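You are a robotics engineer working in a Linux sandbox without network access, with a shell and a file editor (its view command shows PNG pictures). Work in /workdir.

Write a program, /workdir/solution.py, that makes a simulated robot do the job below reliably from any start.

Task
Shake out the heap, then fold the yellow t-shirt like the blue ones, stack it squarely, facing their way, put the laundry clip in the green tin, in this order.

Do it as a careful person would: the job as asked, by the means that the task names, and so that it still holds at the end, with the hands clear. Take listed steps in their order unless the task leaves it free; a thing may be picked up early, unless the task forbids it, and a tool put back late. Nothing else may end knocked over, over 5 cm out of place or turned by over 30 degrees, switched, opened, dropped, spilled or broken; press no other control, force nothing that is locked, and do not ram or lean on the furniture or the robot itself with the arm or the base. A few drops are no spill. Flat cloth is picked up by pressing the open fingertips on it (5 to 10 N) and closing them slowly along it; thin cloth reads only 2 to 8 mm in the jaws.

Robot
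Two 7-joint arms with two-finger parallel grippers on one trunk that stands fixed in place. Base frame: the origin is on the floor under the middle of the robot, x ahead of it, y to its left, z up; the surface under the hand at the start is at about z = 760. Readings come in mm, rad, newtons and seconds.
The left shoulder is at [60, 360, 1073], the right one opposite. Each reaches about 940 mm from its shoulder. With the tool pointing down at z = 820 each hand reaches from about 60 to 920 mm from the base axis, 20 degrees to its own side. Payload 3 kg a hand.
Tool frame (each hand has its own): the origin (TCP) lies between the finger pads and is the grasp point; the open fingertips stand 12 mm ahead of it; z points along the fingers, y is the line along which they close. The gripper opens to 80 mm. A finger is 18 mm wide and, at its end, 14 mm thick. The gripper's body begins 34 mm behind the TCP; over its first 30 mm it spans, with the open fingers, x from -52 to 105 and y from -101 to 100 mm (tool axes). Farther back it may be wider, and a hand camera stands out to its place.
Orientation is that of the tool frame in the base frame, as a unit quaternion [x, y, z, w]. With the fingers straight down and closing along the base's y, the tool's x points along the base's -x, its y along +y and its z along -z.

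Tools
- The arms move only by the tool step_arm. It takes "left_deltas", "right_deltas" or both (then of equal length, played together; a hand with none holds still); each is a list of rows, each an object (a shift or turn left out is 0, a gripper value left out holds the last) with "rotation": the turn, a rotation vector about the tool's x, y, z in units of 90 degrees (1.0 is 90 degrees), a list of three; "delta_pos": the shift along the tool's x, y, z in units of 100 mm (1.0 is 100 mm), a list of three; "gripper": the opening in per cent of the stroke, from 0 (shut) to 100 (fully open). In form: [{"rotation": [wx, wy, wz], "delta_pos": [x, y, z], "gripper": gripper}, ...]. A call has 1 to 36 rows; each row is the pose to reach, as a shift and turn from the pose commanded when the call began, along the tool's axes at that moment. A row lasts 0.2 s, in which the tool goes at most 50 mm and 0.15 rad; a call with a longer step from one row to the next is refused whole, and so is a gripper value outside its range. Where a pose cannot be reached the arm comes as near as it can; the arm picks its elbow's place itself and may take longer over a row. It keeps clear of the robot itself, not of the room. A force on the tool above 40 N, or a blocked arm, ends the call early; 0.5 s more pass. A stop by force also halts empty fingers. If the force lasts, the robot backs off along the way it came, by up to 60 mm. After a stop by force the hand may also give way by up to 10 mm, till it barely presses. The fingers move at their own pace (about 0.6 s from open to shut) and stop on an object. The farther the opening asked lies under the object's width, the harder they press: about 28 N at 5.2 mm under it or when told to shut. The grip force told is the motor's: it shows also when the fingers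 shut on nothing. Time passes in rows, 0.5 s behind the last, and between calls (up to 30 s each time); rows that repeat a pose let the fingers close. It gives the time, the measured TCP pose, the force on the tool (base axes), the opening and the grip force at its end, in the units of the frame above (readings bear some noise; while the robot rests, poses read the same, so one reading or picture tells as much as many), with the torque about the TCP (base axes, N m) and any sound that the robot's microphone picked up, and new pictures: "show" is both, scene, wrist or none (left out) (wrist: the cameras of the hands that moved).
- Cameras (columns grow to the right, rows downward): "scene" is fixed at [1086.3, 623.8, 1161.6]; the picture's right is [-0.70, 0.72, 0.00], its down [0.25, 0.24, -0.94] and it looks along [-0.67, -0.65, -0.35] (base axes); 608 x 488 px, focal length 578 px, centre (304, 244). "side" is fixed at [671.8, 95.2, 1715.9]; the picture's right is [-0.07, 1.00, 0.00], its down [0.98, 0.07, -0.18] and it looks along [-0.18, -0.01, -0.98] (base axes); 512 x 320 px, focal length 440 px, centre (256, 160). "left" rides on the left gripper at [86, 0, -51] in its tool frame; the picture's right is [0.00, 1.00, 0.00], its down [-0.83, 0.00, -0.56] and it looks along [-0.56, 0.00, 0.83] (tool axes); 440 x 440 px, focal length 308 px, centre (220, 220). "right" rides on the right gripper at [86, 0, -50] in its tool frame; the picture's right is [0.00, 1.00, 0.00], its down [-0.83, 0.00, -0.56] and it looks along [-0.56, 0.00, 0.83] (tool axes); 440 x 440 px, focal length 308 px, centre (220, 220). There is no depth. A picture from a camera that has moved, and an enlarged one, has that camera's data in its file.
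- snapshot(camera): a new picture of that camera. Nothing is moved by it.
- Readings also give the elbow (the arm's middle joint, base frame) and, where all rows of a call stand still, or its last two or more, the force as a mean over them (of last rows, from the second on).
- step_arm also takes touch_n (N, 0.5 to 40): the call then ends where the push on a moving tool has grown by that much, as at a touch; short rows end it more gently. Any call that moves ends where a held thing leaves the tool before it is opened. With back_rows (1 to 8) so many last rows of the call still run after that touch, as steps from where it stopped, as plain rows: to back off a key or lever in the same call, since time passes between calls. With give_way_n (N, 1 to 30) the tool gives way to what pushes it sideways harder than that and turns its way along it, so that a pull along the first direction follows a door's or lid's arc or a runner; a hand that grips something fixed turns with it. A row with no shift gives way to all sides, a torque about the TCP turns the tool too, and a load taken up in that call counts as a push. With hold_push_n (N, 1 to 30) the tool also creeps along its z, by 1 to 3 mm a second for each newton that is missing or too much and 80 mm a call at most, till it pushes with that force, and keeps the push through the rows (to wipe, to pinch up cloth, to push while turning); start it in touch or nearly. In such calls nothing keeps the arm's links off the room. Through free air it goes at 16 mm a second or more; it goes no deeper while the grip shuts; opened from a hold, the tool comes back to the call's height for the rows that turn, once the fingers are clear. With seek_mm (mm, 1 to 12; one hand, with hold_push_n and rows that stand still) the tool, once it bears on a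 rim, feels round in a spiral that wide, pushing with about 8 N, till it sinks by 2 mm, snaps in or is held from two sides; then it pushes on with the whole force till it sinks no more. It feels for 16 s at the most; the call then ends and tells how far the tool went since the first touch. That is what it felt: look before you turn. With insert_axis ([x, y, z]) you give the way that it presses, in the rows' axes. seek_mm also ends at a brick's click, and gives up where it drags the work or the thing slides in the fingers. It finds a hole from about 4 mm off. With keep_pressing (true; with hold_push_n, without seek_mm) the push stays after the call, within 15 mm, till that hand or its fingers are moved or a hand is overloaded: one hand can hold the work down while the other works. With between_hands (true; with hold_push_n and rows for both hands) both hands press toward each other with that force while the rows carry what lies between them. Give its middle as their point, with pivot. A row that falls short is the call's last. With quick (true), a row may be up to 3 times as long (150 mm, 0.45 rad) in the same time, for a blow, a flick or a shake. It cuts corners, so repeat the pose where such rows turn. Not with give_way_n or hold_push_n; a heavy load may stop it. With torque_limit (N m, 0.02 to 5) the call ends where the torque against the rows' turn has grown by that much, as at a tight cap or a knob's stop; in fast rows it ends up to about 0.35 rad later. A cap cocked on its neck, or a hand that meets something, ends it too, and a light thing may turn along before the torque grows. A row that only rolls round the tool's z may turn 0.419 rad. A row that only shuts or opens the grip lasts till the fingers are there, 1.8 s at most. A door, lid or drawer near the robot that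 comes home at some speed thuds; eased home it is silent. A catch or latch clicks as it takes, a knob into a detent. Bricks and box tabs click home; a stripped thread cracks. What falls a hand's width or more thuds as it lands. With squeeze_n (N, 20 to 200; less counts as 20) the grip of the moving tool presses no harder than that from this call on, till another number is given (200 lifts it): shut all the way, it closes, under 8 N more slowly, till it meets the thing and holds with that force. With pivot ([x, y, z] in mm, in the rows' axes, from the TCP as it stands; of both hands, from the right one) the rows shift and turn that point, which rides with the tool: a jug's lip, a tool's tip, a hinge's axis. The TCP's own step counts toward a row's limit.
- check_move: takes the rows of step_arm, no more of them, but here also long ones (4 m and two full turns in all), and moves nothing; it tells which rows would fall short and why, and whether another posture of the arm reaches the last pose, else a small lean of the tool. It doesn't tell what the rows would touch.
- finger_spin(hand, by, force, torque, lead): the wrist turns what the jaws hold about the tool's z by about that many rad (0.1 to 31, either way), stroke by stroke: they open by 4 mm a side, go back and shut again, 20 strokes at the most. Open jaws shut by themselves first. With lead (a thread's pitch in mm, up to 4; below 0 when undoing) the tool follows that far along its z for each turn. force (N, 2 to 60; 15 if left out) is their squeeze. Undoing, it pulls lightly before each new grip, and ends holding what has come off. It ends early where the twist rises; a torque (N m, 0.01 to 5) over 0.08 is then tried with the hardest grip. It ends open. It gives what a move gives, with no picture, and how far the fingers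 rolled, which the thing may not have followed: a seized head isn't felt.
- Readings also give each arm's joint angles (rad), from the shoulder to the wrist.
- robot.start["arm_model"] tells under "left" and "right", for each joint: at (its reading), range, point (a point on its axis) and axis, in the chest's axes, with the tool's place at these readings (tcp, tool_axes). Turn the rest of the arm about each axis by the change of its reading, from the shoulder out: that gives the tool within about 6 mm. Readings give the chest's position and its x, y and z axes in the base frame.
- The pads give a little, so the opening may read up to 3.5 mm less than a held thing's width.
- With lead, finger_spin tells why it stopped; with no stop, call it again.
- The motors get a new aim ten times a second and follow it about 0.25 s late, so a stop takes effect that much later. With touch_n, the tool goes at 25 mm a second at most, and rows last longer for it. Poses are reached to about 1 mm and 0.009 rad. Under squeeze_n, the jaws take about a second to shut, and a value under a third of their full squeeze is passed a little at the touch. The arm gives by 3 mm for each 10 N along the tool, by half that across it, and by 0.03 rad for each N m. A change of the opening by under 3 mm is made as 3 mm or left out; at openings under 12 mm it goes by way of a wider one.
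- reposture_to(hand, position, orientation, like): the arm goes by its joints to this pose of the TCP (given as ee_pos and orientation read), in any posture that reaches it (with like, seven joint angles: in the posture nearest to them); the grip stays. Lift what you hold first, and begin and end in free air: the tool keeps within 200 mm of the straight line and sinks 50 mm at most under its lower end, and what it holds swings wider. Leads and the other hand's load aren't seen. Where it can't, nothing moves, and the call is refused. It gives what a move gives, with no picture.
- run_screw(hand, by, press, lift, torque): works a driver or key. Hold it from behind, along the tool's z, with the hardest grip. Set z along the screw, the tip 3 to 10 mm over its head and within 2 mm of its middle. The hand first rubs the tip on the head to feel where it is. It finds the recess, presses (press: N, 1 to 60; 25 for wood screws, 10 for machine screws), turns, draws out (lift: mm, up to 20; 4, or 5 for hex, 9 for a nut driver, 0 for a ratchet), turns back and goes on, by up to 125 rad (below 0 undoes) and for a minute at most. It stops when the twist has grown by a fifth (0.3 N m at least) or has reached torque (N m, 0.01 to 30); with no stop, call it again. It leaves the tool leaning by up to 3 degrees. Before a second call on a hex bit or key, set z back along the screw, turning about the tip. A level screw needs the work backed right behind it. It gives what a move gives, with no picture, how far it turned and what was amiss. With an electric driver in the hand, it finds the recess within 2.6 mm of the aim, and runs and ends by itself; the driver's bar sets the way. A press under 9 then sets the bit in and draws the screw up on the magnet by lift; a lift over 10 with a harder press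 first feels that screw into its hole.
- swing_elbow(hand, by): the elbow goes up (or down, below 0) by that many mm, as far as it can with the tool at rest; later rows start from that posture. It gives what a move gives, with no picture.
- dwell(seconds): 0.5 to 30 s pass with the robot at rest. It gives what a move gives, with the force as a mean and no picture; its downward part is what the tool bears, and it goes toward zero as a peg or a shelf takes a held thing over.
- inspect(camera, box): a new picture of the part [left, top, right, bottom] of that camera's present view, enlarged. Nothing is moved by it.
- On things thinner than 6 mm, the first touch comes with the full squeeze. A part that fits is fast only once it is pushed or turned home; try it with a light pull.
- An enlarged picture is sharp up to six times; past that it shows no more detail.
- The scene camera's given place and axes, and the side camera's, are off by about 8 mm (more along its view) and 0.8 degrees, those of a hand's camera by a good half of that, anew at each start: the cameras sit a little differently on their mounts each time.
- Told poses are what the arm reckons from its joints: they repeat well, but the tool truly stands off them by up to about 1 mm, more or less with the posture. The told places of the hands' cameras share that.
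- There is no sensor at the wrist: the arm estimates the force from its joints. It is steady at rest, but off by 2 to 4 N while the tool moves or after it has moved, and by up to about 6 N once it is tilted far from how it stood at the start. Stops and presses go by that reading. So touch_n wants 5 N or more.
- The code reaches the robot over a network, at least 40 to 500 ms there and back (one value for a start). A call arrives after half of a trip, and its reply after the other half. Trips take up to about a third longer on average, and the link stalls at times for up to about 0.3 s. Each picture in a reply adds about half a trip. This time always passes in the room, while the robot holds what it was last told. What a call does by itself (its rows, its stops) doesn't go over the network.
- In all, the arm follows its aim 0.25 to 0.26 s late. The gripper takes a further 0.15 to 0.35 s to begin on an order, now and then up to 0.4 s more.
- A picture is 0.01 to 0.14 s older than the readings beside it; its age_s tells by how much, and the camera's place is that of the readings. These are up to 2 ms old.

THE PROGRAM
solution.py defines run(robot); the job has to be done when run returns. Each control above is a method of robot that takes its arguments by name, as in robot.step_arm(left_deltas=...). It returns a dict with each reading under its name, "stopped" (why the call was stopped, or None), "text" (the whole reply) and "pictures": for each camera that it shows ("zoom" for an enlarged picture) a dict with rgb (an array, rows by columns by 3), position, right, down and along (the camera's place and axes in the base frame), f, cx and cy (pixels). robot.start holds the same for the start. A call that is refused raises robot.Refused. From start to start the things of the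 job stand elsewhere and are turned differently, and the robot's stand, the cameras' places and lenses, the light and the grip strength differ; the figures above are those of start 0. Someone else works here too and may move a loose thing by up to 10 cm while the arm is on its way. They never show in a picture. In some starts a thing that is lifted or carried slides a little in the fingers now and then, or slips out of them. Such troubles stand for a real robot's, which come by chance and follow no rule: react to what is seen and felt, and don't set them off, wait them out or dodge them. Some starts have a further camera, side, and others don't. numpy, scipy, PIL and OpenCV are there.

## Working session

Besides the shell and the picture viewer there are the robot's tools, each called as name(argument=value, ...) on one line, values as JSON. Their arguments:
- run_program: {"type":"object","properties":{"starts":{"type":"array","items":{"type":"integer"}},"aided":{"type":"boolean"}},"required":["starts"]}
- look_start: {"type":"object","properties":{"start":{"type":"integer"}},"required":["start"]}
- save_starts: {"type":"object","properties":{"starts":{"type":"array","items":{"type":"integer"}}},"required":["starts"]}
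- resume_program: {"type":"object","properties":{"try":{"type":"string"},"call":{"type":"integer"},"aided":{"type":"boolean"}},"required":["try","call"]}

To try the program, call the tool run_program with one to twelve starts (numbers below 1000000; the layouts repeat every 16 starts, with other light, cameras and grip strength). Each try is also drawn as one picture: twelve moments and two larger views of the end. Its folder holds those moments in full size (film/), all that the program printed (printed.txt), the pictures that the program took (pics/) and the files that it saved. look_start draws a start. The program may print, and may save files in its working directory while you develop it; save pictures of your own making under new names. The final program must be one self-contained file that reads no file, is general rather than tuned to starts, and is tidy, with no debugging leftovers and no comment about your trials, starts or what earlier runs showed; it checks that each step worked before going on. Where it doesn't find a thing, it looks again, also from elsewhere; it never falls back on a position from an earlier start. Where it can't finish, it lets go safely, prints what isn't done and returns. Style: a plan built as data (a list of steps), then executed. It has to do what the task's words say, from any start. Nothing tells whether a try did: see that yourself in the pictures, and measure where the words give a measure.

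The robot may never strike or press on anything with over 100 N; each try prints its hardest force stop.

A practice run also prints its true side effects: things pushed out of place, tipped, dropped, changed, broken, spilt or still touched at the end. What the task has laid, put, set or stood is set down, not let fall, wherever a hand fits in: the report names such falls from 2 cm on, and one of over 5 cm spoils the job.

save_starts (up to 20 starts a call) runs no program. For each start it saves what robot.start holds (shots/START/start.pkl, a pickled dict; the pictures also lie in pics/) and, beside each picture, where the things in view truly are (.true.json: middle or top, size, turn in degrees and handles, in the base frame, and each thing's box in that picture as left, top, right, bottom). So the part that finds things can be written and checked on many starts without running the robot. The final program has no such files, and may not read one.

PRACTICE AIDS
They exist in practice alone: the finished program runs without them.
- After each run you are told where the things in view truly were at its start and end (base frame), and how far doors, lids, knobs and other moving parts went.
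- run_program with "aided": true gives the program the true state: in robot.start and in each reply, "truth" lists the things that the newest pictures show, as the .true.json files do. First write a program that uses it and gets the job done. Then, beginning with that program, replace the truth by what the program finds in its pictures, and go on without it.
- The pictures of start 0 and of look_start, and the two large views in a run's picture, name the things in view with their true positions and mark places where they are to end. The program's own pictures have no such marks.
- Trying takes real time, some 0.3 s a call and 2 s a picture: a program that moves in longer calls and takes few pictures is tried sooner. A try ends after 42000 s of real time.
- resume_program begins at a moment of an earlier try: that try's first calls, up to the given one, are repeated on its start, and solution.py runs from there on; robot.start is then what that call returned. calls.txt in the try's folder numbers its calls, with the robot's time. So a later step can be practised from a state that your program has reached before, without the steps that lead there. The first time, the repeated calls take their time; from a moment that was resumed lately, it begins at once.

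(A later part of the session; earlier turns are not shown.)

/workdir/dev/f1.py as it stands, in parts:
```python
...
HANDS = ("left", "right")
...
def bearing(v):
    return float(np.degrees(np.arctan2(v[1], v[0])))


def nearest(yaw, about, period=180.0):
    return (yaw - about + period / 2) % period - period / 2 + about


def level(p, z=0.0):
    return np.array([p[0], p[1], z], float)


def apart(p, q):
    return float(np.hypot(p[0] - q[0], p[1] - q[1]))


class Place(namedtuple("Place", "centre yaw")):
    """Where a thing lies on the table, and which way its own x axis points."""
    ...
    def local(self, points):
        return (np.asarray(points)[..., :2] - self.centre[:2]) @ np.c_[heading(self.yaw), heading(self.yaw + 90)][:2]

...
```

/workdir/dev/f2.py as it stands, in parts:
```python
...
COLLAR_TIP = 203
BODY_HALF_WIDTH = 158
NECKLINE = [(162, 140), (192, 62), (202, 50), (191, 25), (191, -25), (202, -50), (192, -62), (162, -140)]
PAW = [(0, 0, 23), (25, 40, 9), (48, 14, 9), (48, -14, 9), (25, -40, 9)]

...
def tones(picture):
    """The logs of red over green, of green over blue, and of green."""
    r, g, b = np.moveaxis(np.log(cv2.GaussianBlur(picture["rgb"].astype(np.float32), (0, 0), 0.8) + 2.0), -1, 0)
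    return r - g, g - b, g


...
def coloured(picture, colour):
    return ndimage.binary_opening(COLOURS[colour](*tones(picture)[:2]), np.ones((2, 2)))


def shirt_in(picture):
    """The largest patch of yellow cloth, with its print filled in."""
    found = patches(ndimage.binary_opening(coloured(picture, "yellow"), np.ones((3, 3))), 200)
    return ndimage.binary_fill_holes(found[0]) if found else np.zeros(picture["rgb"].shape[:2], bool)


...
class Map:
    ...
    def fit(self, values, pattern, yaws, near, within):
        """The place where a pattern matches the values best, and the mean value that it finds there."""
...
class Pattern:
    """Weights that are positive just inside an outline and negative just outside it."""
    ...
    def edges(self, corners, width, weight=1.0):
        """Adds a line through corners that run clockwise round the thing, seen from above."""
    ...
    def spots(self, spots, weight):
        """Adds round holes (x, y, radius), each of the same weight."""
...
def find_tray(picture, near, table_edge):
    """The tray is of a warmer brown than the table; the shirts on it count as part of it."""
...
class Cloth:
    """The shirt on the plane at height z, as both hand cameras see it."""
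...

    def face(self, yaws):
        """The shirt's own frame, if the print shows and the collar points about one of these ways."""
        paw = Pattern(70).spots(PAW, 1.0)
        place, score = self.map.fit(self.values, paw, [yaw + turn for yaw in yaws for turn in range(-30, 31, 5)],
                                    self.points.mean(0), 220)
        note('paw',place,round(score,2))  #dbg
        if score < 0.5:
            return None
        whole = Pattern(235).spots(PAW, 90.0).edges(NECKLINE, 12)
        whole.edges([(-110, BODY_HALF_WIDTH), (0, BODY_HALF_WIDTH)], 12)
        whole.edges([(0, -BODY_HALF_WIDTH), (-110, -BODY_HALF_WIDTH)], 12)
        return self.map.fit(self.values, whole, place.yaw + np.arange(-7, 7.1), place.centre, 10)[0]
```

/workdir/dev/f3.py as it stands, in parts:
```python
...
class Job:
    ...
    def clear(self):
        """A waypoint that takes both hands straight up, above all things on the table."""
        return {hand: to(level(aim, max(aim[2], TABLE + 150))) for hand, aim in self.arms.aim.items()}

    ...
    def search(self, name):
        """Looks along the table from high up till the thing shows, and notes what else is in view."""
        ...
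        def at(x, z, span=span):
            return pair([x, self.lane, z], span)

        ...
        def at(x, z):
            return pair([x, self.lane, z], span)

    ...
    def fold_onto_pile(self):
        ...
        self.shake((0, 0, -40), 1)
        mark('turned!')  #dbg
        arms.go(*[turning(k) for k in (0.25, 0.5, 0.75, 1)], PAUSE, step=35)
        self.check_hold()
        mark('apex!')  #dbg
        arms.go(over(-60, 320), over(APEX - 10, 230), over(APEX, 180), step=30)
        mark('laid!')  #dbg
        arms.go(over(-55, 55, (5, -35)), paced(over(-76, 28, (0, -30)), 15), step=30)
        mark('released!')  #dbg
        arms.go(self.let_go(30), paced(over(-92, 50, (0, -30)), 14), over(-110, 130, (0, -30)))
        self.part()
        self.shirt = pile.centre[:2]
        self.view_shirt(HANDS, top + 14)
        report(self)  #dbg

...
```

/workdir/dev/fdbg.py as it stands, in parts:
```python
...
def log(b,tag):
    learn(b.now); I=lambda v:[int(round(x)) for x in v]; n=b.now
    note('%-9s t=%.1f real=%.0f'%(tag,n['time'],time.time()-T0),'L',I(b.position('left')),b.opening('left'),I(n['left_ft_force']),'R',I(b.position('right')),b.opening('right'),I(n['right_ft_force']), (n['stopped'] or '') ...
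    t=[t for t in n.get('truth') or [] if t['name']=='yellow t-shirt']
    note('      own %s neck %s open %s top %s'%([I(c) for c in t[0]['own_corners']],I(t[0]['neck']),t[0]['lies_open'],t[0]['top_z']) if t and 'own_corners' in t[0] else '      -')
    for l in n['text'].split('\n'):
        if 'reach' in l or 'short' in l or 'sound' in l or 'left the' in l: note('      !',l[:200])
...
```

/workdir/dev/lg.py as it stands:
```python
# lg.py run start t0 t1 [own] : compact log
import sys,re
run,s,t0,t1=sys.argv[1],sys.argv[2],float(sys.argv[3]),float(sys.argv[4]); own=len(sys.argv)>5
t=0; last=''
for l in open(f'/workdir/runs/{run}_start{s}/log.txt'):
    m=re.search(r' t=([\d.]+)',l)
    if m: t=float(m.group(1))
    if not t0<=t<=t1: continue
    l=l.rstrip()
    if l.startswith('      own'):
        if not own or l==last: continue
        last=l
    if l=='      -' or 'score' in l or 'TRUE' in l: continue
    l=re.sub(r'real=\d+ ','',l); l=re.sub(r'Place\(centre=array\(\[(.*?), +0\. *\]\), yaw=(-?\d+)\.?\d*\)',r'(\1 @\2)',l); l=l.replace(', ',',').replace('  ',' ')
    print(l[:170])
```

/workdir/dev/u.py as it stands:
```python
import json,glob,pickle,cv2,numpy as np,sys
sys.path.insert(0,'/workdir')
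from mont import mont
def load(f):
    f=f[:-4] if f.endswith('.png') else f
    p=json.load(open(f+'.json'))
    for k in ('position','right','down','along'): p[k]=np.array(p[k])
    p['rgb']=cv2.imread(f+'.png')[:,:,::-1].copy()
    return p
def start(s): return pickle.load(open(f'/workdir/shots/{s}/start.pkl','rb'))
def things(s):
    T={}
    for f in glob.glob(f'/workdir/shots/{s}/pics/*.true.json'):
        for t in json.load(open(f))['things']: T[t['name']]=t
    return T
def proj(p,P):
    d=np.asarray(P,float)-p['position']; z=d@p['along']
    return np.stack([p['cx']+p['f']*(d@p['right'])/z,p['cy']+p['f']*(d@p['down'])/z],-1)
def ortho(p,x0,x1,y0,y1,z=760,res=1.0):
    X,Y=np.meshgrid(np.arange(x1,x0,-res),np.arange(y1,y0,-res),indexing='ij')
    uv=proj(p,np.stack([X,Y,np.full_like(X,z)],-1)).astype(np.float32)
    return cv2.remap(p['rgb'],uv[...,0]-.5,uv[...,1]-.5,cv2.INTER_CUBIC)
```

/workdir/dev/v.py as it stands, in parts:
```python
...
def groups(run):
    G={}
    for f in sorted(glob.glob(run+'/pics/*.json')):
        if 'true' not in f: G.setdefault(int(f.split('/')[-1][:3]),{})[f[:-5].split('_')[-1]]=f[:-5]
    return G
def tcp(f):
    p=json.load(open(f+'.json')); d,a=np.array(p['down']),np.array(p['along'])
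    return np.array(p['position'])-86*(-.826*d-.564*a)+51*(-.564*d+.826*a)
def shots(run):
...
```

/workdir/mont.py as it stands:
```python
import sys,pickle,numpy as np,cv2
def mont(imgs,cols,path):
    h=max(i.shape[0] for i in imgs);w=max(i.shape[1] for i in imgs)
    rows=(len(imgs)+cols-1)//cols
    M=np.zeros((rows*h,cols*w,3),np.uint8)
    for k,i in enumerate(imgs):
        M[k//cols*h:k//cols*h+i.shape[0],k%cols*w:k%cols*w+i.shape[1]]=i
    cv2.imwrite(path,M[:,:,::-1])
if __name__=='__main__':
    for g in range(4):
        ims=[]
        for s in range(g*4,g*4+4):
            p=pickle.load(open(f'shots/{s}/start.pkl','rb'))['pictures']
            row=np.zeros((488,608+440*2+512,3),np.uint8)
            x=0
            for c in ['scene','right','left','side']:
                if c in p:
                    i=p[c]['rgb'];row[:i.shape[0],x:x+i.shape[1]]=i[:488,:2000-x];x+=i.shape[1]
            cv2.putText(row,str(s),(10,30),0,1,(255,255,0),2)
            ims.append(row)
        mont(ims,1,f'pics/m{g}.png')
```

View /workdir/pics/a.png

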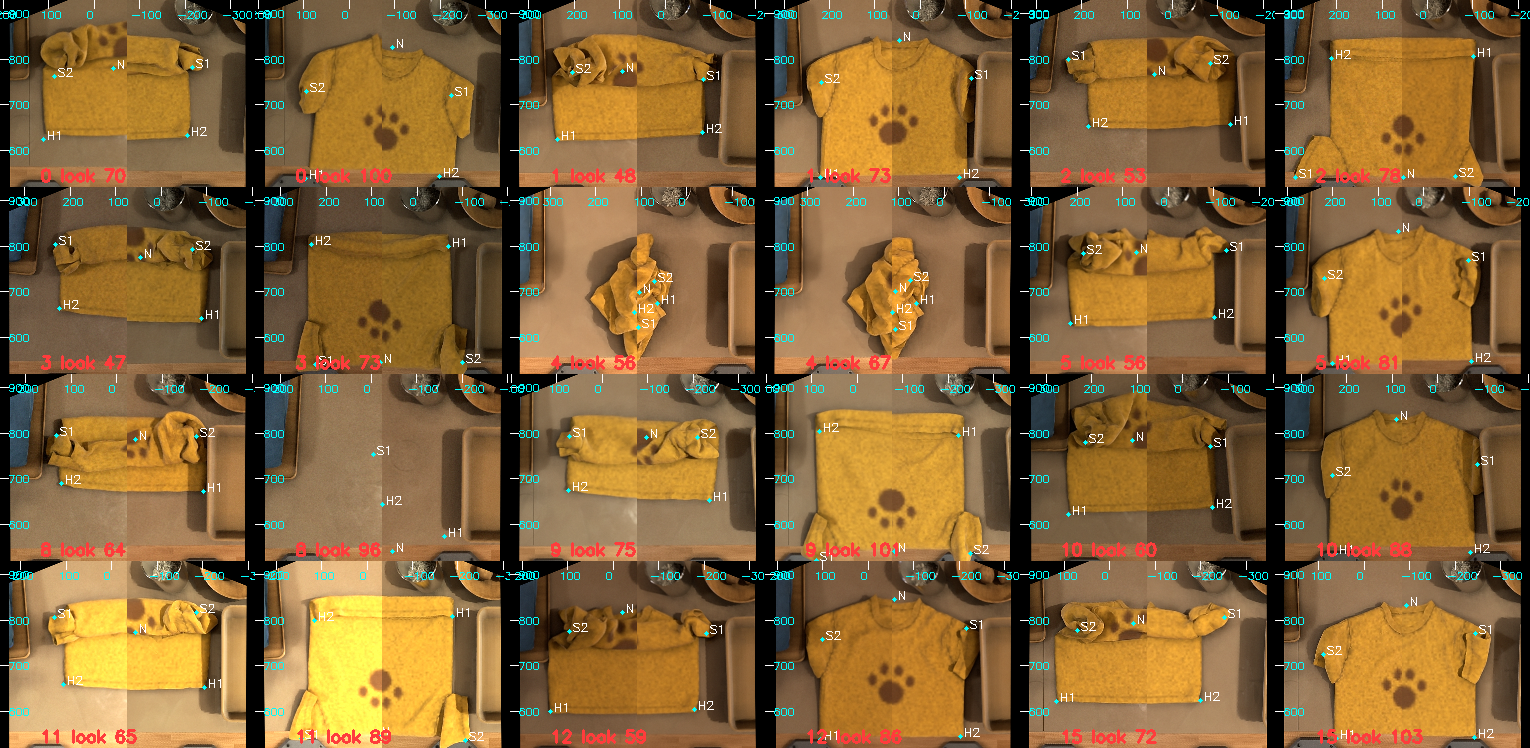

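```bash
cd /workdir/dev && python3 - <<'E'
from u import *
import v
ims=[]
for s in (0,1,5,12,15):
    S=v.shots(f'/workdir/runs/017_start{s}')
    for tag in ('turned','apex','laid','released'):
        d,g=[x for x in S if x[0]['tag']==tag][-1]
        p=load(g['scene']); c=np.array([700,250,{'turned':960,'apex':880}.get(tag,830)]); u,w=proj(p,c); r=p['f']*{'turned':260,'apex':200}.get(tag,150)/((c-p['position'])@p['along'])
        M=np.float32([[190/r,0,190-u*190/r],[0,190/r,140-w*190/r]])
        im=np.clip(cv2.warpAffine(p['rgb'],M,(380,280),flags=cv2.INTER_CUBIC)*1.3,0,255).astype(np.uint8); cv2.putText(im,f'{s} {tag}',(5,15),0,.5,(255,255,255)); ims.append(im)
    print(s,p['position'].round())
mont(ims,4,'/workdir/pics/a.png')
E
```

```text
0 [1086.  624. 1162.]
1 [ 264. 1394. 1162.]
5 [1333.  465. 1217.]
12 [ 803. -497. 1220.]
15 [1273.  354. 1167.]
```

View /workdir/pics/a.png

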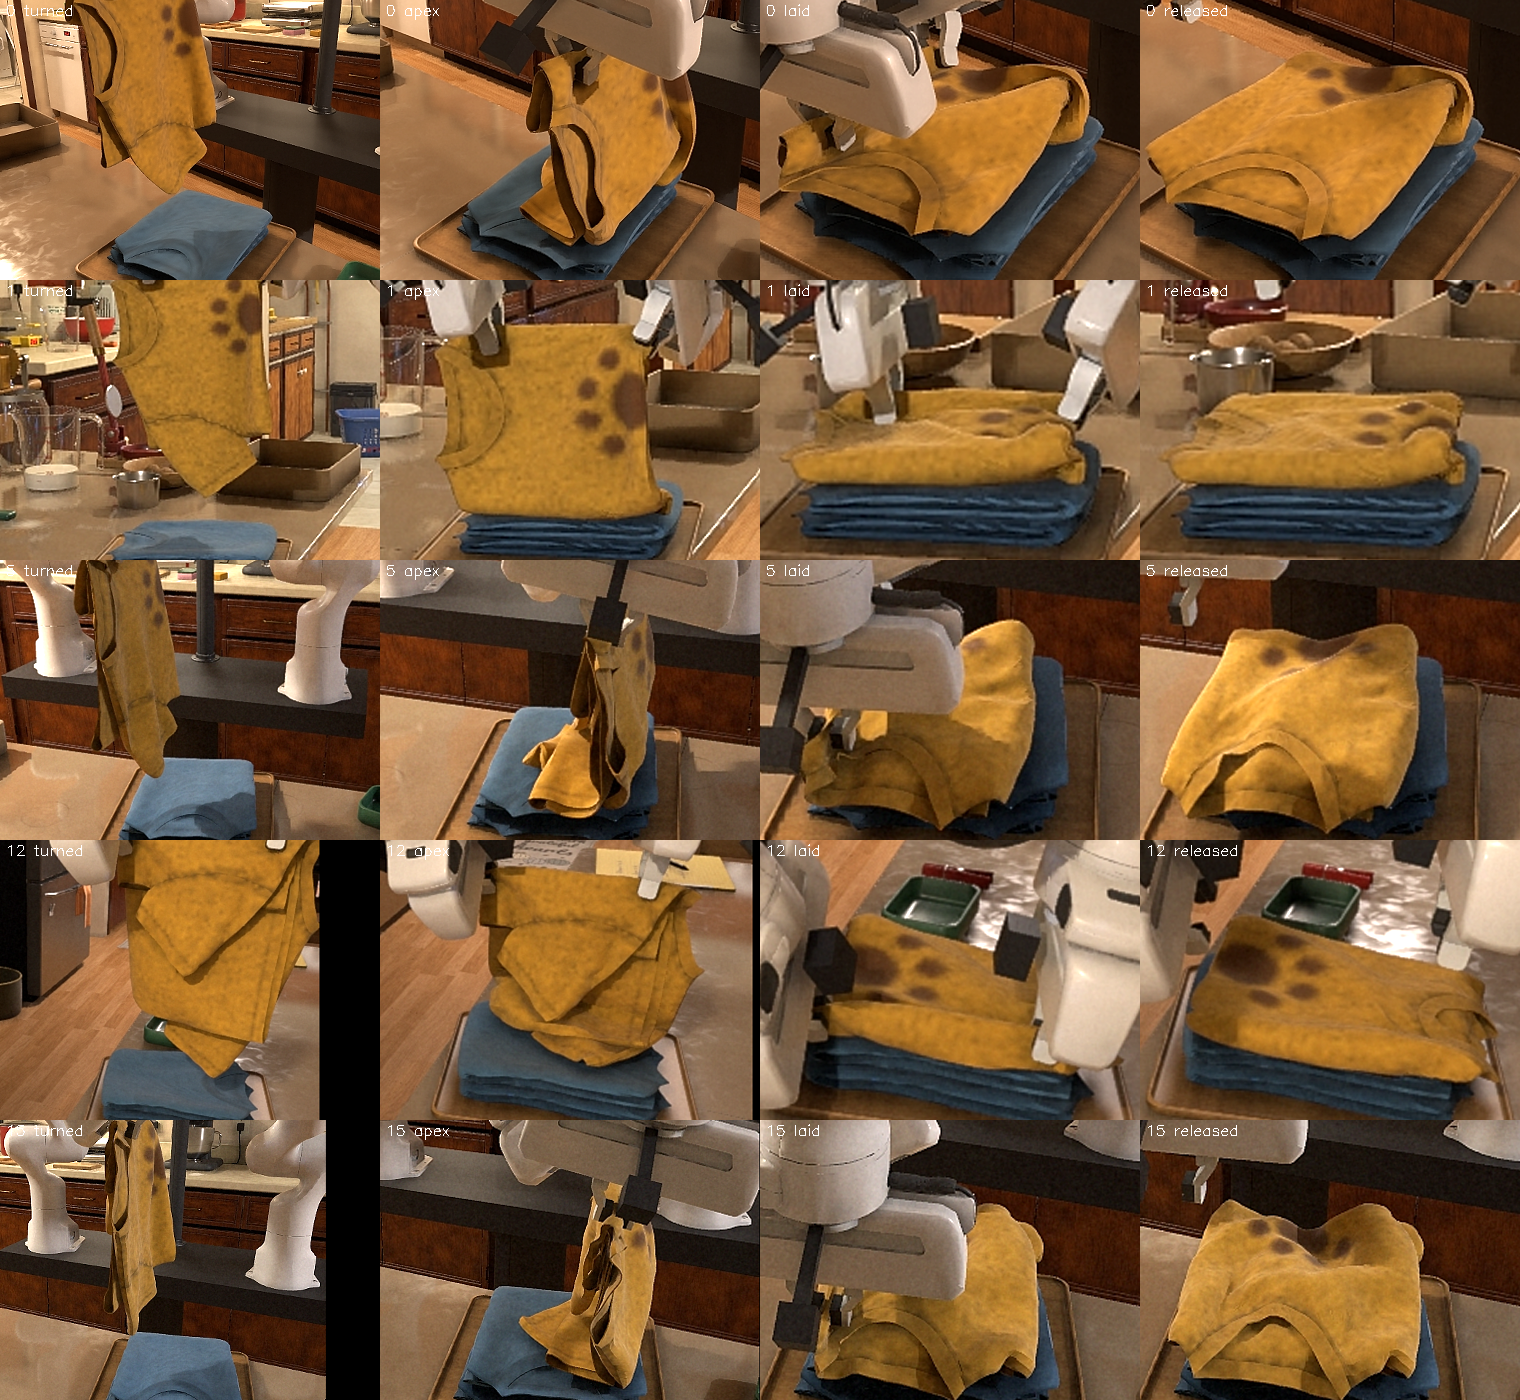

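```bash
cd /workdir/dev && python3 - <<'E'
from u import *
import v,re
ims=[]
for s in (0,1,2,4,5,9,10,11,12,15):
    S=v.shots(f'/workdir/runs/017_start{s}'); K=[x for x in S if x[0]['tag']=='look']
    d,g=K[-1] if s in(2,4,9,11) else K[-2]
    y=(d['L'][1]+d['R'][1])/2
    box=(530,870,y-160,y+170); res=1.1
    im=np.clip(ortho(load(g['left']),*box,767,res)*1.4,0,255).astype(np.uint8)
    L=open(f'/workdir/runs/017_start{s}/log.txt').read()
    m=re.findall(r'half Place\(centre=array\(\[ *([\d.]+) *, *([-\d.]+) *,.*yaw=([\d.]+)\) ([-\d.]+)',L)[-1]; cx,cy,yw,fo=map(float,m)
    e=np.array([np.cos(np.radians(yw)),np.sin(np.radians(yw))]); n=np.array([-e[1],e[0]])
    px=lambda q:(int((box[3]-q[1])/res),int((box[1]-q[0])/res))
    for a,b in((0,0),(191,0),(150,-88),(min(fo+24,8),-88)): cv2.circle(im,px(np.array([cx,cy])+a*e+b*n),3,(255,0,0),-1)
    for nm,q in zip(('H1','H2','S1','S2','N'),d['own']+[d['neck']]): cv2.circle(im,px(q),2,(0,255,255),-1); cv2.putText(im,nm,px(q),0,.4,(255,255,255))
    cv2.putText(im,f'{s} fold {fo}',(5,15),0,.5,(255,255,255)); ims.append(im)
mont(ims,5,'/workdir/pics/a.png')
s=start(2); print(json.dumps(s['arm_model']['right'])[:900])
E
```

```text
{"at": [0.57683, -0.23544, 0.16144, 2.26072, 0.04206, 1.11387, 0.71558], "range": [[-2.86234, 2.86234], [-1.72788, 1.72788], [-2.86234, 2.86234], [0.10472, 3.03687], [-2.86234, 2.86234], [-0.57596, 3.12414], [-3.64774, 2.07694]], "point": [[60.0, -360.0, 0.0], [60.0, -360.0, 0.0], [-1.8, -400.2, 307.3], [57.3, -345.9, 326.3], [342.6, -93.4, 230.8], [342.6, -93.4, 230.8], [409.0, -35.6, 123.8]], "axis": [[0.0, 0.0, 1.0], [-0.5454, 0.8382, 0.0], [-0.1956, -0.1273, 0.9724], [-0.6694, 0.742, -0.0375], [0.6773, 0.5887, -0.4412], [-0.656, 0.7548, 0.0002], [-0.0001, 0.0001, -1.0]], "slides": [false, false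, false, false, false, false, false], "tcp": [409.0, -35.6, 23.8], "tool_axes": [[-1.0, 0.0001, 0.0001], [0.0001, 1.0, 0.0001], [-0.0001, 0.0001, -1.0]]}
```

View /workdir/pics/a.png

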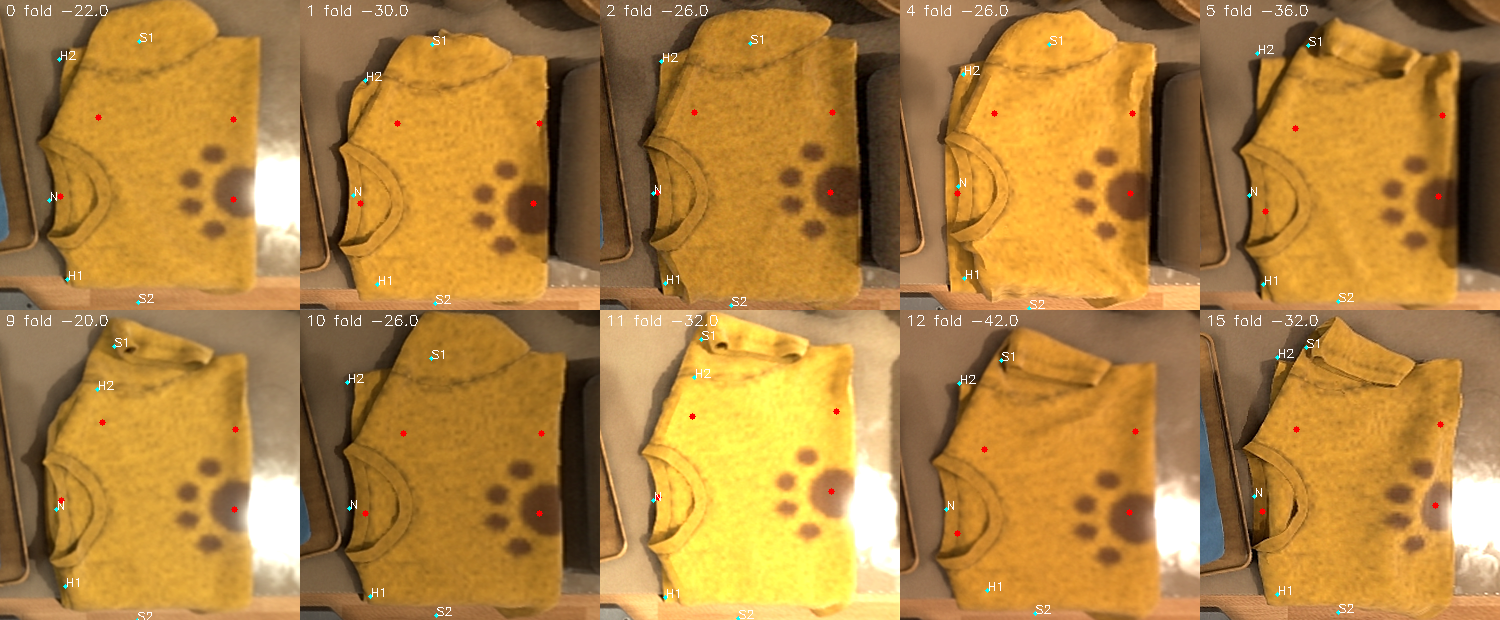

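```bash
cd /workdir/dev && python3 lg.py 017 4 36 112 own | cut -c1-112 | grep -v "^STEP"; for s in 2 9 10 11 5; do python3 lg.py 017 $s 125 182 | grep -E "^(pinched|hang|shaken|turned|apex)" | tail -5 | sed -E 's/L \[[^]]*\] //; s/R \[[^]]*\] //; s/\[[^]]*\]//g' | tr '\n' '|' | cut -c1-200; echo; done
```

```text
over   t=36.9 L [682,219,784] 40.0 [1,2,1] R [755,65,784] 40.0 [0,0,1]
   own [[765,147,762],[710,140,761],[672,241,761],[746,76,761]] neck [614,167,762] open 0.19 top 869.0
pinched  t=43.0 L [683,218,779] 3.2 [3,1,7] R [756,68,779] 4.7 [-1,-3,6]
   own [[765,150,762],[707,143,761],[658,240,761],[753,80,761]] neck [607,159,762] open 0.2 top 867.0
hang FAIL t=46.2 L [520,302,1166] 0.0 [0,0,-1] R [521,-83,1165] 4.5 [2,1,0] stopped in row 9 (left hand): the he
   own [[509,-71,892],[556,-2,762],[461,25,787],[518,-92,1131]] neck [523,-67,970] open 0.13 top 1165.0
   ! stopped in row 9 (left hand): the held thing left the tool; the commanded pose is now the measured one
TROUBLE stopped in row 9 (left hand): the held thing left the tool; the commanded pose is now the measured one
.recover t=47.2 L [520,302,1166] 0.0 [0,1,-1] R [521,-83,1165] 4.5 [2,0,-1]
   own [[528,-96,890],[583,-14,762],[469,-64,778],[518,-92,1131]] neck [532,-72,971] open 0.13 top 1165.0
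.recover t=51.3 L [740,404,832] 0.0 [1,1,1] R [740,75,832] 4.5 [3,-2,0]
   own [[675,64,762],[653,114,762],[620,107,761],[737,76,804]] neck [699,106,791] open 0.19 top 854.0
.recover t=53.9 L [740,404,910] 44.8 [0,1,1] R [740,74,910] 44.5 [0,0,1]
   own [[674,64,762],[653,114,762],[620,107,761],[722,71,801]] neck [697,105,791] open 0.19 top 855.0
look   t=55.8 L [691,274,1080] 79.9 [0,0,0] R [691,-56,1080] 79.6 [1,-1,0]
pinch {'left': (586. ,117.3 @-80),'right': (814. , 77.3 @90)} {'left': 10,'right': 10}
over   t=58.4 L [587,116,785] 40.0 [2,1,1] R [816,78,790] 39.2 [0,-1,4]
   own [[674,65,761],[653,114,762],[620,107,761],[724,76,776]] neck [699,107,780] open 0.2 top 827.0
pinched  t=61.1 L [586,116,780] 4.5 [2,2,6] R [816,80,782] 0.0 [0,-2,8]
   own [[675,65,761],[653,114,762],[615,106,761],[724,77,772]] neck [699,107,778] open 0.19 top 822.0
TROUBLE the right hand holds no cloth
.recover t=64.5 L [588,116,908] 44.5 [0,0,0] R [815,79,906] 45.4 [0,0,-1]
   own [[673,61,762],[653,114,762],[616,106,761],[724,73,790]] neck [699,106,786] open 0.2 top 839.0
look   t=67.2 L [688,279,1077] 79.9 [0,2,0] R [681,-51,1074] 79.9 [2,3,0]
pinch {'left': (591.1,123.7 @-60),'right': (777.1, 73.7 @100)} {'left': 10,'right': 10}
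over   t=69.7 L [592,123,783] 40.0 [0,2,1] R [779,74,788] 39.8 [0,-1,8]
   own [[673,62,761],[653,114,762],[617,106,761],[729,73,780]] neck [700,106,784] open 0.2 top 825.0
pinched  t=72.5 L [592,122,778] 6.1 [1,2,7] R [778,74,780] 2.2 [0,0,7]
   own [[674,62,762],[653,114,762],[619,102,761],[733,74,778]] neck [701,106,785] open 0.2 top 823.0
hang   t=75.5 L [522,294,1166] 5.9 [0,-30,-1] R [518,-72,1166] 2.2 [3,30,-2]
   own [[472,-54,918],[480,188,895],[505,274,1118],[485,-49,1047]] neck [519,167,1101] open 0.18 top 1177.0
shaken  t=77.6 L [520,292,1169] 5.8 [0,-29,0] R [515,-72,1169] 2.2 [2,30,-1]
   own [[512,-61,914],[520,192,890],[504,274,1119],[506,-70,1048]] neck [517,166,1103] open 0.13 top 1179.0
trail   t=80.5 L [786,289,898] 5.8 [-1,-22,0] R [784,-69,898] 2.2 [2,25,1]
   own [[664,-76,763],[638,210,762],[771,270,848],[761,-64,775]] neck [782,166,831] open 0.36 top 909.0
.shake_out t=83.4 L [782,235,906] 44.8 [0,1,0] R [785,-30,907] 44.6 [1,-2,-2]
   own [[664,-76,763],[638,210,762],[766,232,778],[765,-65,766]] neck [780,158,775] open 0.4 top 825.0
look   t=85.4 L [671,276,1076] 79.7 [0,1,0] R [670,-56,1080] 79.7 [1,1,-1]
hem (654. , 64.3 @5) 291.3485884640597 True
pinch {'left': (673.6,194.4 @-84),'right': (698.1,-59.7 @95)} {'left': 0,'right': -7}
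over   t=87.6 L [674,195,777] 36.4 [1,1,0] R [699,-59,781] 36.2 [3,0,1]
   own [[665,-78,762],[638,210,762],[766,233,776],[765,-65,766]] neck [780,158,775] open 0.4 top 821.0
pinched  t=90.0 L [674,195,775] 3.4 [0,1,6] R [700,-60,776] 3.2 [2,1,7]
   own [[680,-79,761],[654,210,761],[753,232,776],[751,-67,766]] neck [767,157,774] open 0.37 top 816.0
hang   t=93.0 L [502,235,1208] 3.4 [-2,1,1] R [499,-16,1206] 3.2 [0,0,-3]
   own [[486,-30,1171],[491,252,1175],[515,259,886],[439,-55,898]] neck [437,147,830] open 0.18 top 1207.0
shaken  t=95.5 L [503,235,1210] 3.4 [0,0,-1] R [499,-16,1207] 3.2 [4,2,0]
   own [[487,-30,1171],[493,252,1176],[556,260,887],[490,-48,887]] neck [513,142,818] open 0.15 top 1208.0
trail   t=98.6 L [765,234,917] 3.4 [-1,1,-1] R [764,-16,916] 3.2 [0,0,0]
   own [[748,-32,884],[751,252,886],[538,283,723],[536,-95,735]] neck [527,141,662] open 0.58 top 916.0
forward  t=101.3 L [815,235,812] 3.4 [-1,1,0] R [814,-16,811] 3.2 [1,0,0]
   own [[808,-30,775],[803,252,779],[539,282,762],[547,-96,770]] neck [541,140,693] open 0.69 top 812.0
.spread  t=104.0 L [815,235,912] 45.4 [1,2,0] R [814,-17,910] 45.4 [3,0,-2]
   own [[808,-37,768],[812,255,766],[539,282,762],[547,-96,770]] neck [540,140,692] open 0.74 top 787.0
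look   t=105.9 L [691,274,1078] 79.9 [-1,2,1] R [689,-55,1075] 79.9 [2,1,-1]
paw (664. ,115.3 @180) 0.95
shirt (664. ,115.3 @180) {'left': 130.0,'right': 122.0}
pinch {'left': (683. ,245.3 @-90),'right': (683. , -6.7 @90)} {'left': 0,'right': -7}
over   t=108.8 L [682,245,779] 36.2 [0,2,0] R [682,-7,777] 36.5 [1,0,0]
   own [[808,-37,768],[812,255,766],[539,282,762],[547,-96,770]] neck [540,140,693] open 0.74 top 787.0
pinched  t=135.6 7.0  6.1 |hang   t=138.6 6.8  5.0 |shaken  t=140.2 6.8  5.0 |turned  t=144.4 6.6  4.6 |apex FAIL t=147.3 6.6  4.6 |

pinched  t=152.1 7.1  6.0 |hang   t=155.1 7.0  5.0 |shaken  t=156.6 7.0  5.0 |turned  t=160.8 6.8  4.9 |apex FAIL t=163.0 6.8  4.9 |

pinched  t=171.7 7.5  4.6 |hang   t=174.8 7.2  4.2 |shaken  t=176.4 7.2  4.2 |turned  t=180.7 6.9  2.4 |

pinched  t=156.7 8.4  7.1 |hang   t=160.2 8.1  6.8 |shaken  t=161.6 8.1  6.8 |turned  t=165.7 7.8  6.8 |apex FAIL t=167.1 7.8  6.8 |

pinched  t=134.1 7.4  4.1 |hang   t=137.7 7.0  3.7 |shaken  t=138.9 7.0  3.7 |turned  t=143.5 7.0  3.0 |apex   t=146.1 7.0  3.0 |
```

```bash
cd /workdir/dev && cat > t11.py <<'E'
from u import *
import v,re,pickle,os
note=lambda *a: None
exec(open('f1.py').read()+open('f2.py').read())
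np.set_printoptions(precision=0,suppress=True)
def cal(run):
    m=re.findall(r'camera error \[ *([-\d.]+) +([-\d.]+)',open(run+'/log.txt').read()); return np.array(m[-1],float) if m else np.zeros(2)
def pic(g,h,e):
    p=load(g[h])
    if h=='left':
        tx=-.826*p['down']-.564*p['along']; p['position']=p['position']-tx*e[0]-p['right']*e[1]
    return p
def looks(runs=('017',)):
    for r in runs:
        for run in sorted(glob.glob(f'/workdir/runs/{r}_start*'),key=lambda r:int(r.split('start')[1])):
            e=cal(run)
            for d,g in v.shots(run):
                if d['tag']=='look' and 'own' in d and d['neck'][2]>500 and 'left' in g and 'right' in g: yield run.split('/')[-1],d,[pic(g,h,e) for h in HANDS]
E
python3 - <<'E'
exec(open('/workdir/dev/t11.py').read())
for n,d,P in looks():
    if n[9:] in('3','10','15','11','12') and d['t']>70 and d['t']<118:
        for p in P:
            red,yel,gr=tones(p); m=shirt_in(p); c=coloured(p,'yellow'); 
            dark=m&(gr<np.median(gr[m])-.45); dark=ndimage.binary_opening(dark,iterations=3)
            if dark.sum()>50: print(n,d['t'],'cloth y-r %.2f red %.2f | spot y-r %.2f red %.2f dg %.2f n %d'%(np.median((yel-red)[c]),np.median(red[c]),np.median((yel-red)[dark]),np.median(red[dark]),np.median(gr[dark])-np.median(gr[m]),dark.sum()))
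E
```

```text
017_start3 73.2 cloth y-r 0.70 red 0.36 | spot y-r 0.20 red 0.46 dg -0.66 n 1311
017_start3 73.2 cloth y-r 0.74 red 0.32 | spot y-r 0.71 red 0.42 dg -0.68 n 2130
017_start3 76.9 cloth y-r 0.69 red 0.36 | spot y-r 0.20 red 0.46 dg -0.65 n 1260
017_start3 76.9 cloth y-r 0.72 red 0.32 | spot y-r 0.76 red 0.41 dg -0.68 n 2161
017_start3 86.8 cloth y-r 0.68 red 0.36 | spot y-r 0.18 red 0.46 dg -0.67 n 1219
017_start3 86.8 cloth y-r 0.74 red 0.32 | spot y-r 0.72 red 0.41 dg -0.67 n 2162
017_start3 100.5 cloth y-r 0.68 red 0.36 | spot y-r 0.17 red 0.46 dg -0.66 n 1196
017_start3 100.5 cloth y-r 0.73 red 0.32 | spot y-r 0.33 red 0.41 dg -0.66 n 1564
017_start10 88.0 cloth y-r 0.75 red 0.36 | spot y-r 0.22 red 0.44 dg -0.63 n 1150
017_start10 88.0 cloth y-r 0.73 red 0.38 | spot y-r 0.85 red 0.45 dg -0.64 n 3305
017_start10 116.3 cloth y-r 0.72 red 0.35 | spot y-r 0.87 red 0.39 dg -0.64 n 696
017_start10 116.3 cloth y-r 0.72 red 0.38 | spot y-r 0.63 red 0.48 dg -0.71 n 1148
017_start11 88.8 cloth y-r 0.73 red 0.30 | spot y-r 0.29 red 0.40 dg -0.61 n 1415
017_start11 88.8 cloth y-r 0.77 red 0.30 | spot y-r 0.67 red 0.40 dg -0.65 n 2121
017_start12 86.1 cloth y-r 0.69 red 0.41 | spot y-r 0.54 red 0.49 dg -0.65 n 2122
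017_start12 86.1 cloth y-r 0.70 red 0.41 | spot y-r 0.83 red 0.48 dg -0.66 n 3354
017_start12 112.1 cloth y-r 0.66 red 0.41 | spot y-r 0.75 red 0.47 dg -0.67 n 598
017_start12 112.1 cloth y-r 0.70 red 0.41 | spot y-r 0.27 red 0.50 dg -0.62 n 436
017_start15 72.3 cloth y-r 0.68 red 0.36 | spot y-r 0.57 red 0.43 dg -0.64 n 2167
017_start15 72.3 cloth y-r 0.67 red 0.35 | spot y-r 0.16 red 0.43 dg -0.73 n 430
017_start15 102.9 cloth y-r 0.67 red 0.36 | spot y-r 0.24 red 0.44 dg -0.63 n 1487
017_start15 102.9 cloth y-r 0.68 red 0.35 | spot y-r 0.18 red 0.44 dg -0.66 n 1253
```

```bash
cd /workdir/dev && python3 - <<'E'
s=open('f2.py').read()
old=s[s.index('    def face(self, yaws):'):]
new='''    def face(self, yaws):
        """The shirt's own frame, if the print shows and the collar points about one of these ways."""
        paw = Pattern(70).spots(PAW, 1.0)
        place, score = self.map.fit(self.values, paw, [yaw + turn for yaw in yaws for turn in range(-30, 31, 5)],
                                    self.points.mean(0), 220)
        note('paw',place,round(score,2))  #dbg
        if score < 0.55:
            return None
        body = Pattern(265).spots(PAW, 200.0)
        body.edges([(-190, BODY_HALF_WIDTH), (10, BODY_HALF_WIDTH)], 14)
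        body.edges([(10, -BODY_HALF_WIDTH), (-190, -BODY_HALF_WIDTH)], 14)
        place = self.map.fit(self.values, body, place.yaw + np.arange(-5, 5.1), place.centre, 5)[0]
        collar = self.collar(place)
        return place if collar is None else Place(place.centre, nearest(bearing(collar - place.centre), place.yaw))

    def collar(self, shirt):
        """The middle between the two points of the collar, if they stand out."""
        ahead, left = shirt.local(self.points).T
        tips = [self.points[np.argmax(ahead - 0.1 * np.abs(left - v) - 1000 * (np.abs(left - v) > 24))] for v in (50, -50)]
        middle = level(np.mean(tips, axis=0))
        fits = abs(apart(*tips) - 102) < 16 and abs(apart(middle, shirt.centre) - COLLAR_TIP) < 20
        note('collar',middle,apart(*tips),apart(middle, shirt.centre),fits)  #dbg
        return middle if fits else None
'''
s=s.replace(old,new)
s=s.replace('''NECKLINE = [(162, 140), (192, 62), (202, 50), (191, 25), (191, -25), (202, -50), (192, -62), (162, -140)]
''','')
open('f2.py','w').write(s)
E
python3 - <<'E'
exec(open('/workdir/dev/t11.py').read())
out=[]
note=lambda *a: out.append(a)
for n,d,P in looks(('017','015')):
    y=(d['L'][1]+d['R'][1])/2; N=np.array(d['neck'])
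    if N[2]>800 and d['t']>130: continue
    out.clear(); half=abs(d['own'][0][1]-d['own'][1][1])<120 and d['t']>95
    try: c=Cloth(P[:1],[690,y],767 if half else 764,555)
    except Trouble: continue
    f=c.face([90] if half else (0,180))
    if f is None: print(n,d['t'],'none',out[0][2],end=' | '); continue
    H=np.mean(d['own'][:2],0)
    print('\n',n,d['t'],'half' if half else 'flat','score',out[0][2],'yaw %.0f %.0f'%(out[0][1].yaw,f.yaw),'collar %.0f %.0f'%out[1][2:4],out[1][4],'neck',f.local(N),'hem',f.local(H),end=' | ')
E
```

```text
017_start0 52.0 none 0.34 | 017_start0 70.0 none 0.52 | 
 017_start0 99.5 flat score 0.9 yaw -5 -9 collar 101 211 True neck [195.  12.] hem [-94.  14.] | 
 017_start0 122.3 half score 0.85 yaw 90 89 collar 105 210 True neck [205.   3.] hem [190. -32.] | 
 017_start0 138.3 half score 0.85 yaw 90 89 collar 102 210 True neck [203.   4.] hem [188. -31.] | 017_start1 26.7 none 0.33 | 
 017_start1 47.5 flat score 0.76 yaw 0 -2 collar 96 96 False neck [14. 21.] hem [-127.   -1.] | 
 017_start1 73.2 flat score 0.95 yaw 0 -4 collar 94 207 True neck [200.   5.] hem [-101.    7.] | 
 017_start1 96.2 half score 0.9 yaw 90 88 collar 100 204 True neck [201.  -3.] hem [181. -18.] | 
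 017_start1 113.3 half score 0.9 yaw 90 87 collar 104 210 True neck [202.  -1.] hem [182. -17.] | 017_start2 30.1 none 0.3 | 
 017_start2 53.3 flat score 0.72 yaw 180 180 collar 84 165 False neck [ 52. -37.] hem [164. -27.] | 
 017_start2 77.6 flat score 0.94 yaw 180 182 collar 116 110 False neck [113.  -5.] hem [-152.    1.] | 
 017_start2 106.6 half score 0.87 yaw 90 90 collar 100 206 True neck [199.   1.] hem [188. -22.] | 
 017_start2 125.7 half score 0.87 yaw 90 90 collar 100 207 True neck [199.   3.] hem [188. -20.] | 017_start3 26.5 none 0.31 | 
 017_start3 47.3 flat score 0.77 yaw 180 180 collar 64 183 False neck [ 55. -18.] hem [178. -41.] | 
 017_start3 73.2 flat score 0.97 yaw 180 180 collar 108 119 False neck [118.  -3.] hem [-139.   -5.] | 
 017_start3 76.9 flat score 0.95 yaw 180 181 collar 106 117 False neck [116.  -6.] hem [-141.   -3.] | 
 017_start3 86.8 flat score 0.96 yaw 180 180 collar 100 114 False neck [113.  -4.] hem [-139.   -4.] | 
 017_start3 100.5 flat score 0.96 yaw 180 180 collar 100 112 False neck [110.  -5.] hem [-136.   -6.] | 017_start4 34.1 none 0.32 | 017_start4 55.8 none 0.32 | 017_start4 67.2 none 0.34 | 017_start4 85.4 none 0.53 | 
 017_start4 105.9 flat score 0.97 yaw 180 178 collar 104 114 False neck [123. -20.] hem [-148.    1.] | 
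 017_start4 133.8 half score 0.9 yaw 90 90 collar 100 199 True neck [192.  -7.] hem [186. -18.] | 
 017_start4 161.3 half score 0.92 yaw 90 90 collar 100 201 True neck [194.  -9.] hem [188. -20.] | 017_start5 31.5 none 0.32 | 
 017_start5 56.0 flat score 0.64 yaw 0 -2 collar 90 75 False neck [25. 22.] hem [-125.    4.] | 
 017_start5 81.0 flat score 0.96 yaw 0 0 collar 102 210 True neck [202.   8.] hem [-86.   1.] | 
 017_start5 107.8 half score 0.9 yaw 90 90 collar 102 213 True neck [209.  -4.] hem [197. -33.] | 
 017_start5 124.5 half score 0.89 yaw 90 89 collar 100 215 True neck [208.  -1.] hem [196. -30.] | 017_start8 40.3 none 0.29 | 
 017_start8 64.1 flat score 0.67 yaw 190 190 collar 100 137 False neck [ 13. -26.] hem [117. -52.] | 017_start9 55.4 none 0.34 | 
 017_start9 75.3 flat score 0.84 yaw 180 180 collar 84 129 False neck [ -3. -24.] hem [125. -40.] | 
 017_start9 100.7 flat score 0.97 yaw 180 182 collar 124 112 False neck [110.  -2.] hem [-149.   -3.] | 
 017_start9 125.8 half score 0.84 yaw 90 93 collar 98 203 True neck [201.  -4.] hem [172. -26.] | 
 017_start9 142.9 half score 0.75 yaw 90 90 collar 78 209 False neck [200.   1.] hem [172. -22.] | 017_start10 37.2 none 0.36 | 
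 017_start10 59.6 flat score 0.66 yaw 0 2 collar 58 93 False neck [-4. 24.] hem [-160.   13.] | 
 017_start10 88.0 flat score 0.91 yaw 0 1 collar 108 213 True neck [198.   7.] hem [-96.  -1.] | 
 017_start10 116.3 half score 0.85 yaw 90 89 collar 106 215 True neck [210.  -3.] hem [199. -24.] | 
 017_start10 161.0 half score 0.84 yaw 90 89 collar 108 218 True neck [210.  -2.] hem [199. -23.] | 017_start11 44.1 none 0.28 | 
 017_start11 65.1 flat score 0.76 yaw 175 175 collar 84 173 False neck [ 56. -26.] hem [174. -20.] | 
 017_start11 88.8 flat score 0.99 yaw 180 180 collar 100 119 False neck [122.  -8.] hem [-135.    3.] | 
 017_start11 118.1 half score 0.89 yaw 90 93 collar 102 202 True neck [198.   1.] hem [167. -12.] | 
 017_start11 147.8 half score 0.87 yaw 90 93 collar 98 203 True neck [198.   3.] hem [167. -10.] | 017_start12 34.5 none 0.31 | 
 017_start12 59.4 flat score 0.6 yaw 0 -5 collar 88 95 False neck [77. 21.] hem [-138.    3.] | 
 017_start12 86.1 flat score 0.97 yaw 0 -4 collar 98 211 True neck [203.  10.] hem [-102.   -1.] | 
 017_start12 112.1 half score 0.85 yaw 90 88 collar 104 212 True neck [208.  -4.] hem [179. -30.] | 
 017_start12 136.5 half score 0.85 yaw 90 88 collar 108 213 True neck [207.  -2.] hem [178. -29.] | 017_start15 50.9 none 0.34 | 
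 017_start15 72.3 flat score 0.61 yaw -5 -9 collar 96 82 False neck [34.  6.] hem [-136.  -10.] | 
 017_start15 102.9 flat score 0.98 yaw 0 -1 collar 98 203 True neck [197.   3.] hem [-93.   2.] | 017_start15 129.6 none 0.53 | 017_start15 170.6 none 0.53 | 015_start0 2.4 none 0.34 | 
 015_start0 19.9 flat score 0.6 yaw 10 11 collar 106 83 False neck [-1. 38.] hem [-160.   59.] | 015_start0 42.4 none 0.25 | 015_start1 2.3 none 0.33 | 015_start1 22.2 none 0.5 | 015_start2 2.5 none 0.3 | 015_start3 3.1 none 0.35 | 
 015_start3 21.2 flat score 0.57 yaw 170 171 collar 76 183 False neck [ 48. -12.] hem [176.  -8.] | 
 015_start3 44.9 flat score 0.95 yaw 180 183 collar 100 196 True neck [184.   0.] hem [-101.   -0.] | 015_start4 2.4 none 0.35 | 015_start4 20.3 none 0.36 | 
 015_start4 38.2 flat score 0.98 yaw 180 180 collar 98 201 True neck [193.   3.] hem [-95.  -2.] | 015_start8 2.5 none 0.25 | 
 015_start8 29.2 flat score 0.68 yaw 175 173 collar 74 194 False neck [ 61. -11.] hem [188. -14.] | 
 015_start8 49.2 flat score 0.97 yaw 180 180 collar 100 202 True neck [189.   1.] hem [-92.   6.] | 015_start9 2.5 none 0.31 | 015_start9 26.1 none 0.45 | 
 015_start9 49.6 flat score 0.98 yaw 180 176 collar 106 202 True neck [192.   4.] hem [-57.  14.] | 015_start10 2.5 none 0.36 | 
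 015_start10 20.4 flat score 0.63 yaw 5 2 collar 124 98 False neck [-14.  11.] hem [-160.   18.] | 015_start10 43.5 none 0.29 | 015_start11 2.4 none 0.31 | 
 015_start11 19.4 flat score 0.81 yaw 180 179 collar 96 190 True neck [ 63. -30.] hem [189. -34.] | 
 015_start11 37.8 flat score 0.95 yaw 180 180 collar 100 201 True neck [194.  -3.] hem [-80.  -5.] | 015_start12 2.4 none 0.32 | 015_start12 18.7 none 0.47 | 015_start12 41.4 none 0.26 | 015_start15 2.4 none 0.39 | 
 015_start15 19.6 flat score 0.6 yaw 15 15 collar 101 89 False neck [17. 20.] hem [-140.   68.] | 015_start15 41.5 none 0.22 | 
```

```bash
cd /workdir/dev && ls ../runs/017_start15/pics | head -8; cat >> t11.py <<'E'
def trays(r='017'):
    for run in sorted(glob.glob(f'/workdir/runs/{r}_start*'),key=lambda r:int(r.split('start')[1])):
        e=cal(run); L=open(run+'/log.txt').read().split('\n'); edge=float(re.search(r'edge ([\d.]+)','\n'.join(L)).group(1)); T={}; t=None; packet=False
        for l in L:
            m=re.search(r' t=([\d.]+)',l)
            if m: t=float(m.group(1))
            if l.startswith('released'): packet=True
            m=re.match(r'\s+seen tray \[ *([-\d.]+) +([-\d.]+) *\] ([-\d.]+) err \[ *([-\d.]+) +([-\d.]+) *\] ([-\d.]+)',l)
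            if m and t>18: x,y,w,ex,ey,ew=map(float,m.groups()); T[t]=(x-ex,y-ey,w-ew,packet)
        if run.endswith('start15'): T[206.1]=(698,228,10,True); T[208.2]=T[206.1]
        for d,g in v.shots(run):
            if d['t'] in T and 'left' in g: yield run.split('_start')[1],d,pic(g,'left',e),T[d['t']],edge
E
python3 - <<'E'
exec(open('/workdir/dev/t11.py').read())
out=[]; note=lambda *a: out.append(a); ims=[]; last=None
for n,d,p,T,edge in trays():
    if (n,round(T[0]/30),T[3])==last: continue
    last=(n,round(T[0]/30),T[3])
    out.clear(); f=find_tray(p,np.array(T[:2]),edge); t=Place(np.array([T[0],T[1],0]),T[2])
    print(n,d['t'],T[3],out[0][1],f and (t.local(f.at(-135))+[135,0],round(f.yaw-t.yaw,1)),end=' | ')
    if T[3] and len(ims)<8 and T[0]<750:
        im=np.clip(p['rgb']*1.3,0,255).astype(np.uint8); cv2.polylines(im,[proj(p,[t.at(a,b,769) for a,b in((135,120),(135,-120),(-135,-120),(-135,120))]).astype(np.int32)],True,(255,255,255)); ims.append(cv2.resize(im,(380,380)))
mont(ims,4,'/workdir/pics/a.png')
E
```

```text
000_left.json
000_left.png
000_right.json
000_right.png
000_scene.json
000_scene.png
000_side.json
000_side.png
0 39.9 False 0.54 (array([4., 0.]), -0.5) | 0 135.4 False 0.48 (array([ 4., -2.]), 0.5) | 0 171.1 True 0.41 (array([ 4., -2.]), 0.5) | 0 181.7 True 0.44 (array([ 4., -2.]), 0.2) | 1 99.7 False 0.59 (array([ 4., -1.]), 0.5) | 1 110.5 False 0.53 (array([6., 0.]), -0.5) | 1 151.1 True 0.36 (array([ 4., -1.]), 0.2) | 1 161.9 True 0.43 (array([4., 1.]), 0.5) | 2 110.5 False 0.42 (array([-0.,  5.]), -0.5) | 2 122.6 False 0.4 (array([0., 1.]), -0.2) | 2 169.9 False 0.4 (array([1., 7.]), -0.2) | 3 110.1 False 0.53 (array([ 2., -1.]), 0.5) | 4 137.1 False 0.58 (array([ 2., -2.]), 0.0) | 4 148.8 False 0.39 (array([4., 1.]), 0.2) | 4 158.2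 False 0.43 (array([2., 0.]), 0.5) | 4 179.4 False 0.5 (array([2., 1.]), -1.0) | 5 110.5 False 0.59 (array([ 4., -1.]), -0.5) | 5 121.1 False 0.52 (array([11., -3.]), -0.5) | 5 159.3 True 0.37 (array([ 4., -1.]), -0.5) | 5 170.1 True 0.49 (array([4., 1.]), -0.2) | 8 112.6 False 0.55 (array([4., 1.]), -0.2) | 9 43.4 False 0.53 (array([ 2., -4.]), 0.8) | 9 139.9 False 0.47 (array([ 2., -2.]), -0.2) | 9 187.0 False 0.53 (array([ 2., -3.]), 0.5) | 10 119.4 False 0.43 (array([2., 4.]), 0.0) | 10 140.0 False 0.39 (array([0., 3.]), -0.5) | 10 157.9 False 0.36 (array([0., 1.]), 0.2) | 10 198.8 True 0.37 (array([0., 1.]), 0.5) | 10 211.6 True 0.39 (array([1., 7.]), -0.5) | 11 121.6 False 0.54 (array([6., 2.]), 0.0) | 11 131.6 False 0.43 (array([ 4., -3.]), 0.8) | 11 144.9 False 0.42 (array([ 6., -1.]), 0.5) | 11 188.8 False 0.53 (array([6., 3.]), -0.2) | 12 115.0 False 0.48 (array([ 2., -2.]), 0.0) | 12 125.6 False 0.59 (array([ 6., -2.]), 0.5) | 12 133.6 False 0.44 (array([ 2., -1.]), -0.5) | 12 170.7 True 0.4 (array([2., 0.]), 0.5) | 12 179.9 True 0.45 (array([ 2., -0.]), 0.0) | 15 38.4 False 0.5 (array([ 6., -3.]), 0.0) | 15 48.0 False 0.54 (array([ 6., -5.]), 0.5) | 15 143.8 False 0.35 (array([ 2., -3.]), 0.2) | 15 152.9 False 0.36 (array([4., 0.]), -0.5) | 15 206.1 True 0.34 None | 
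```

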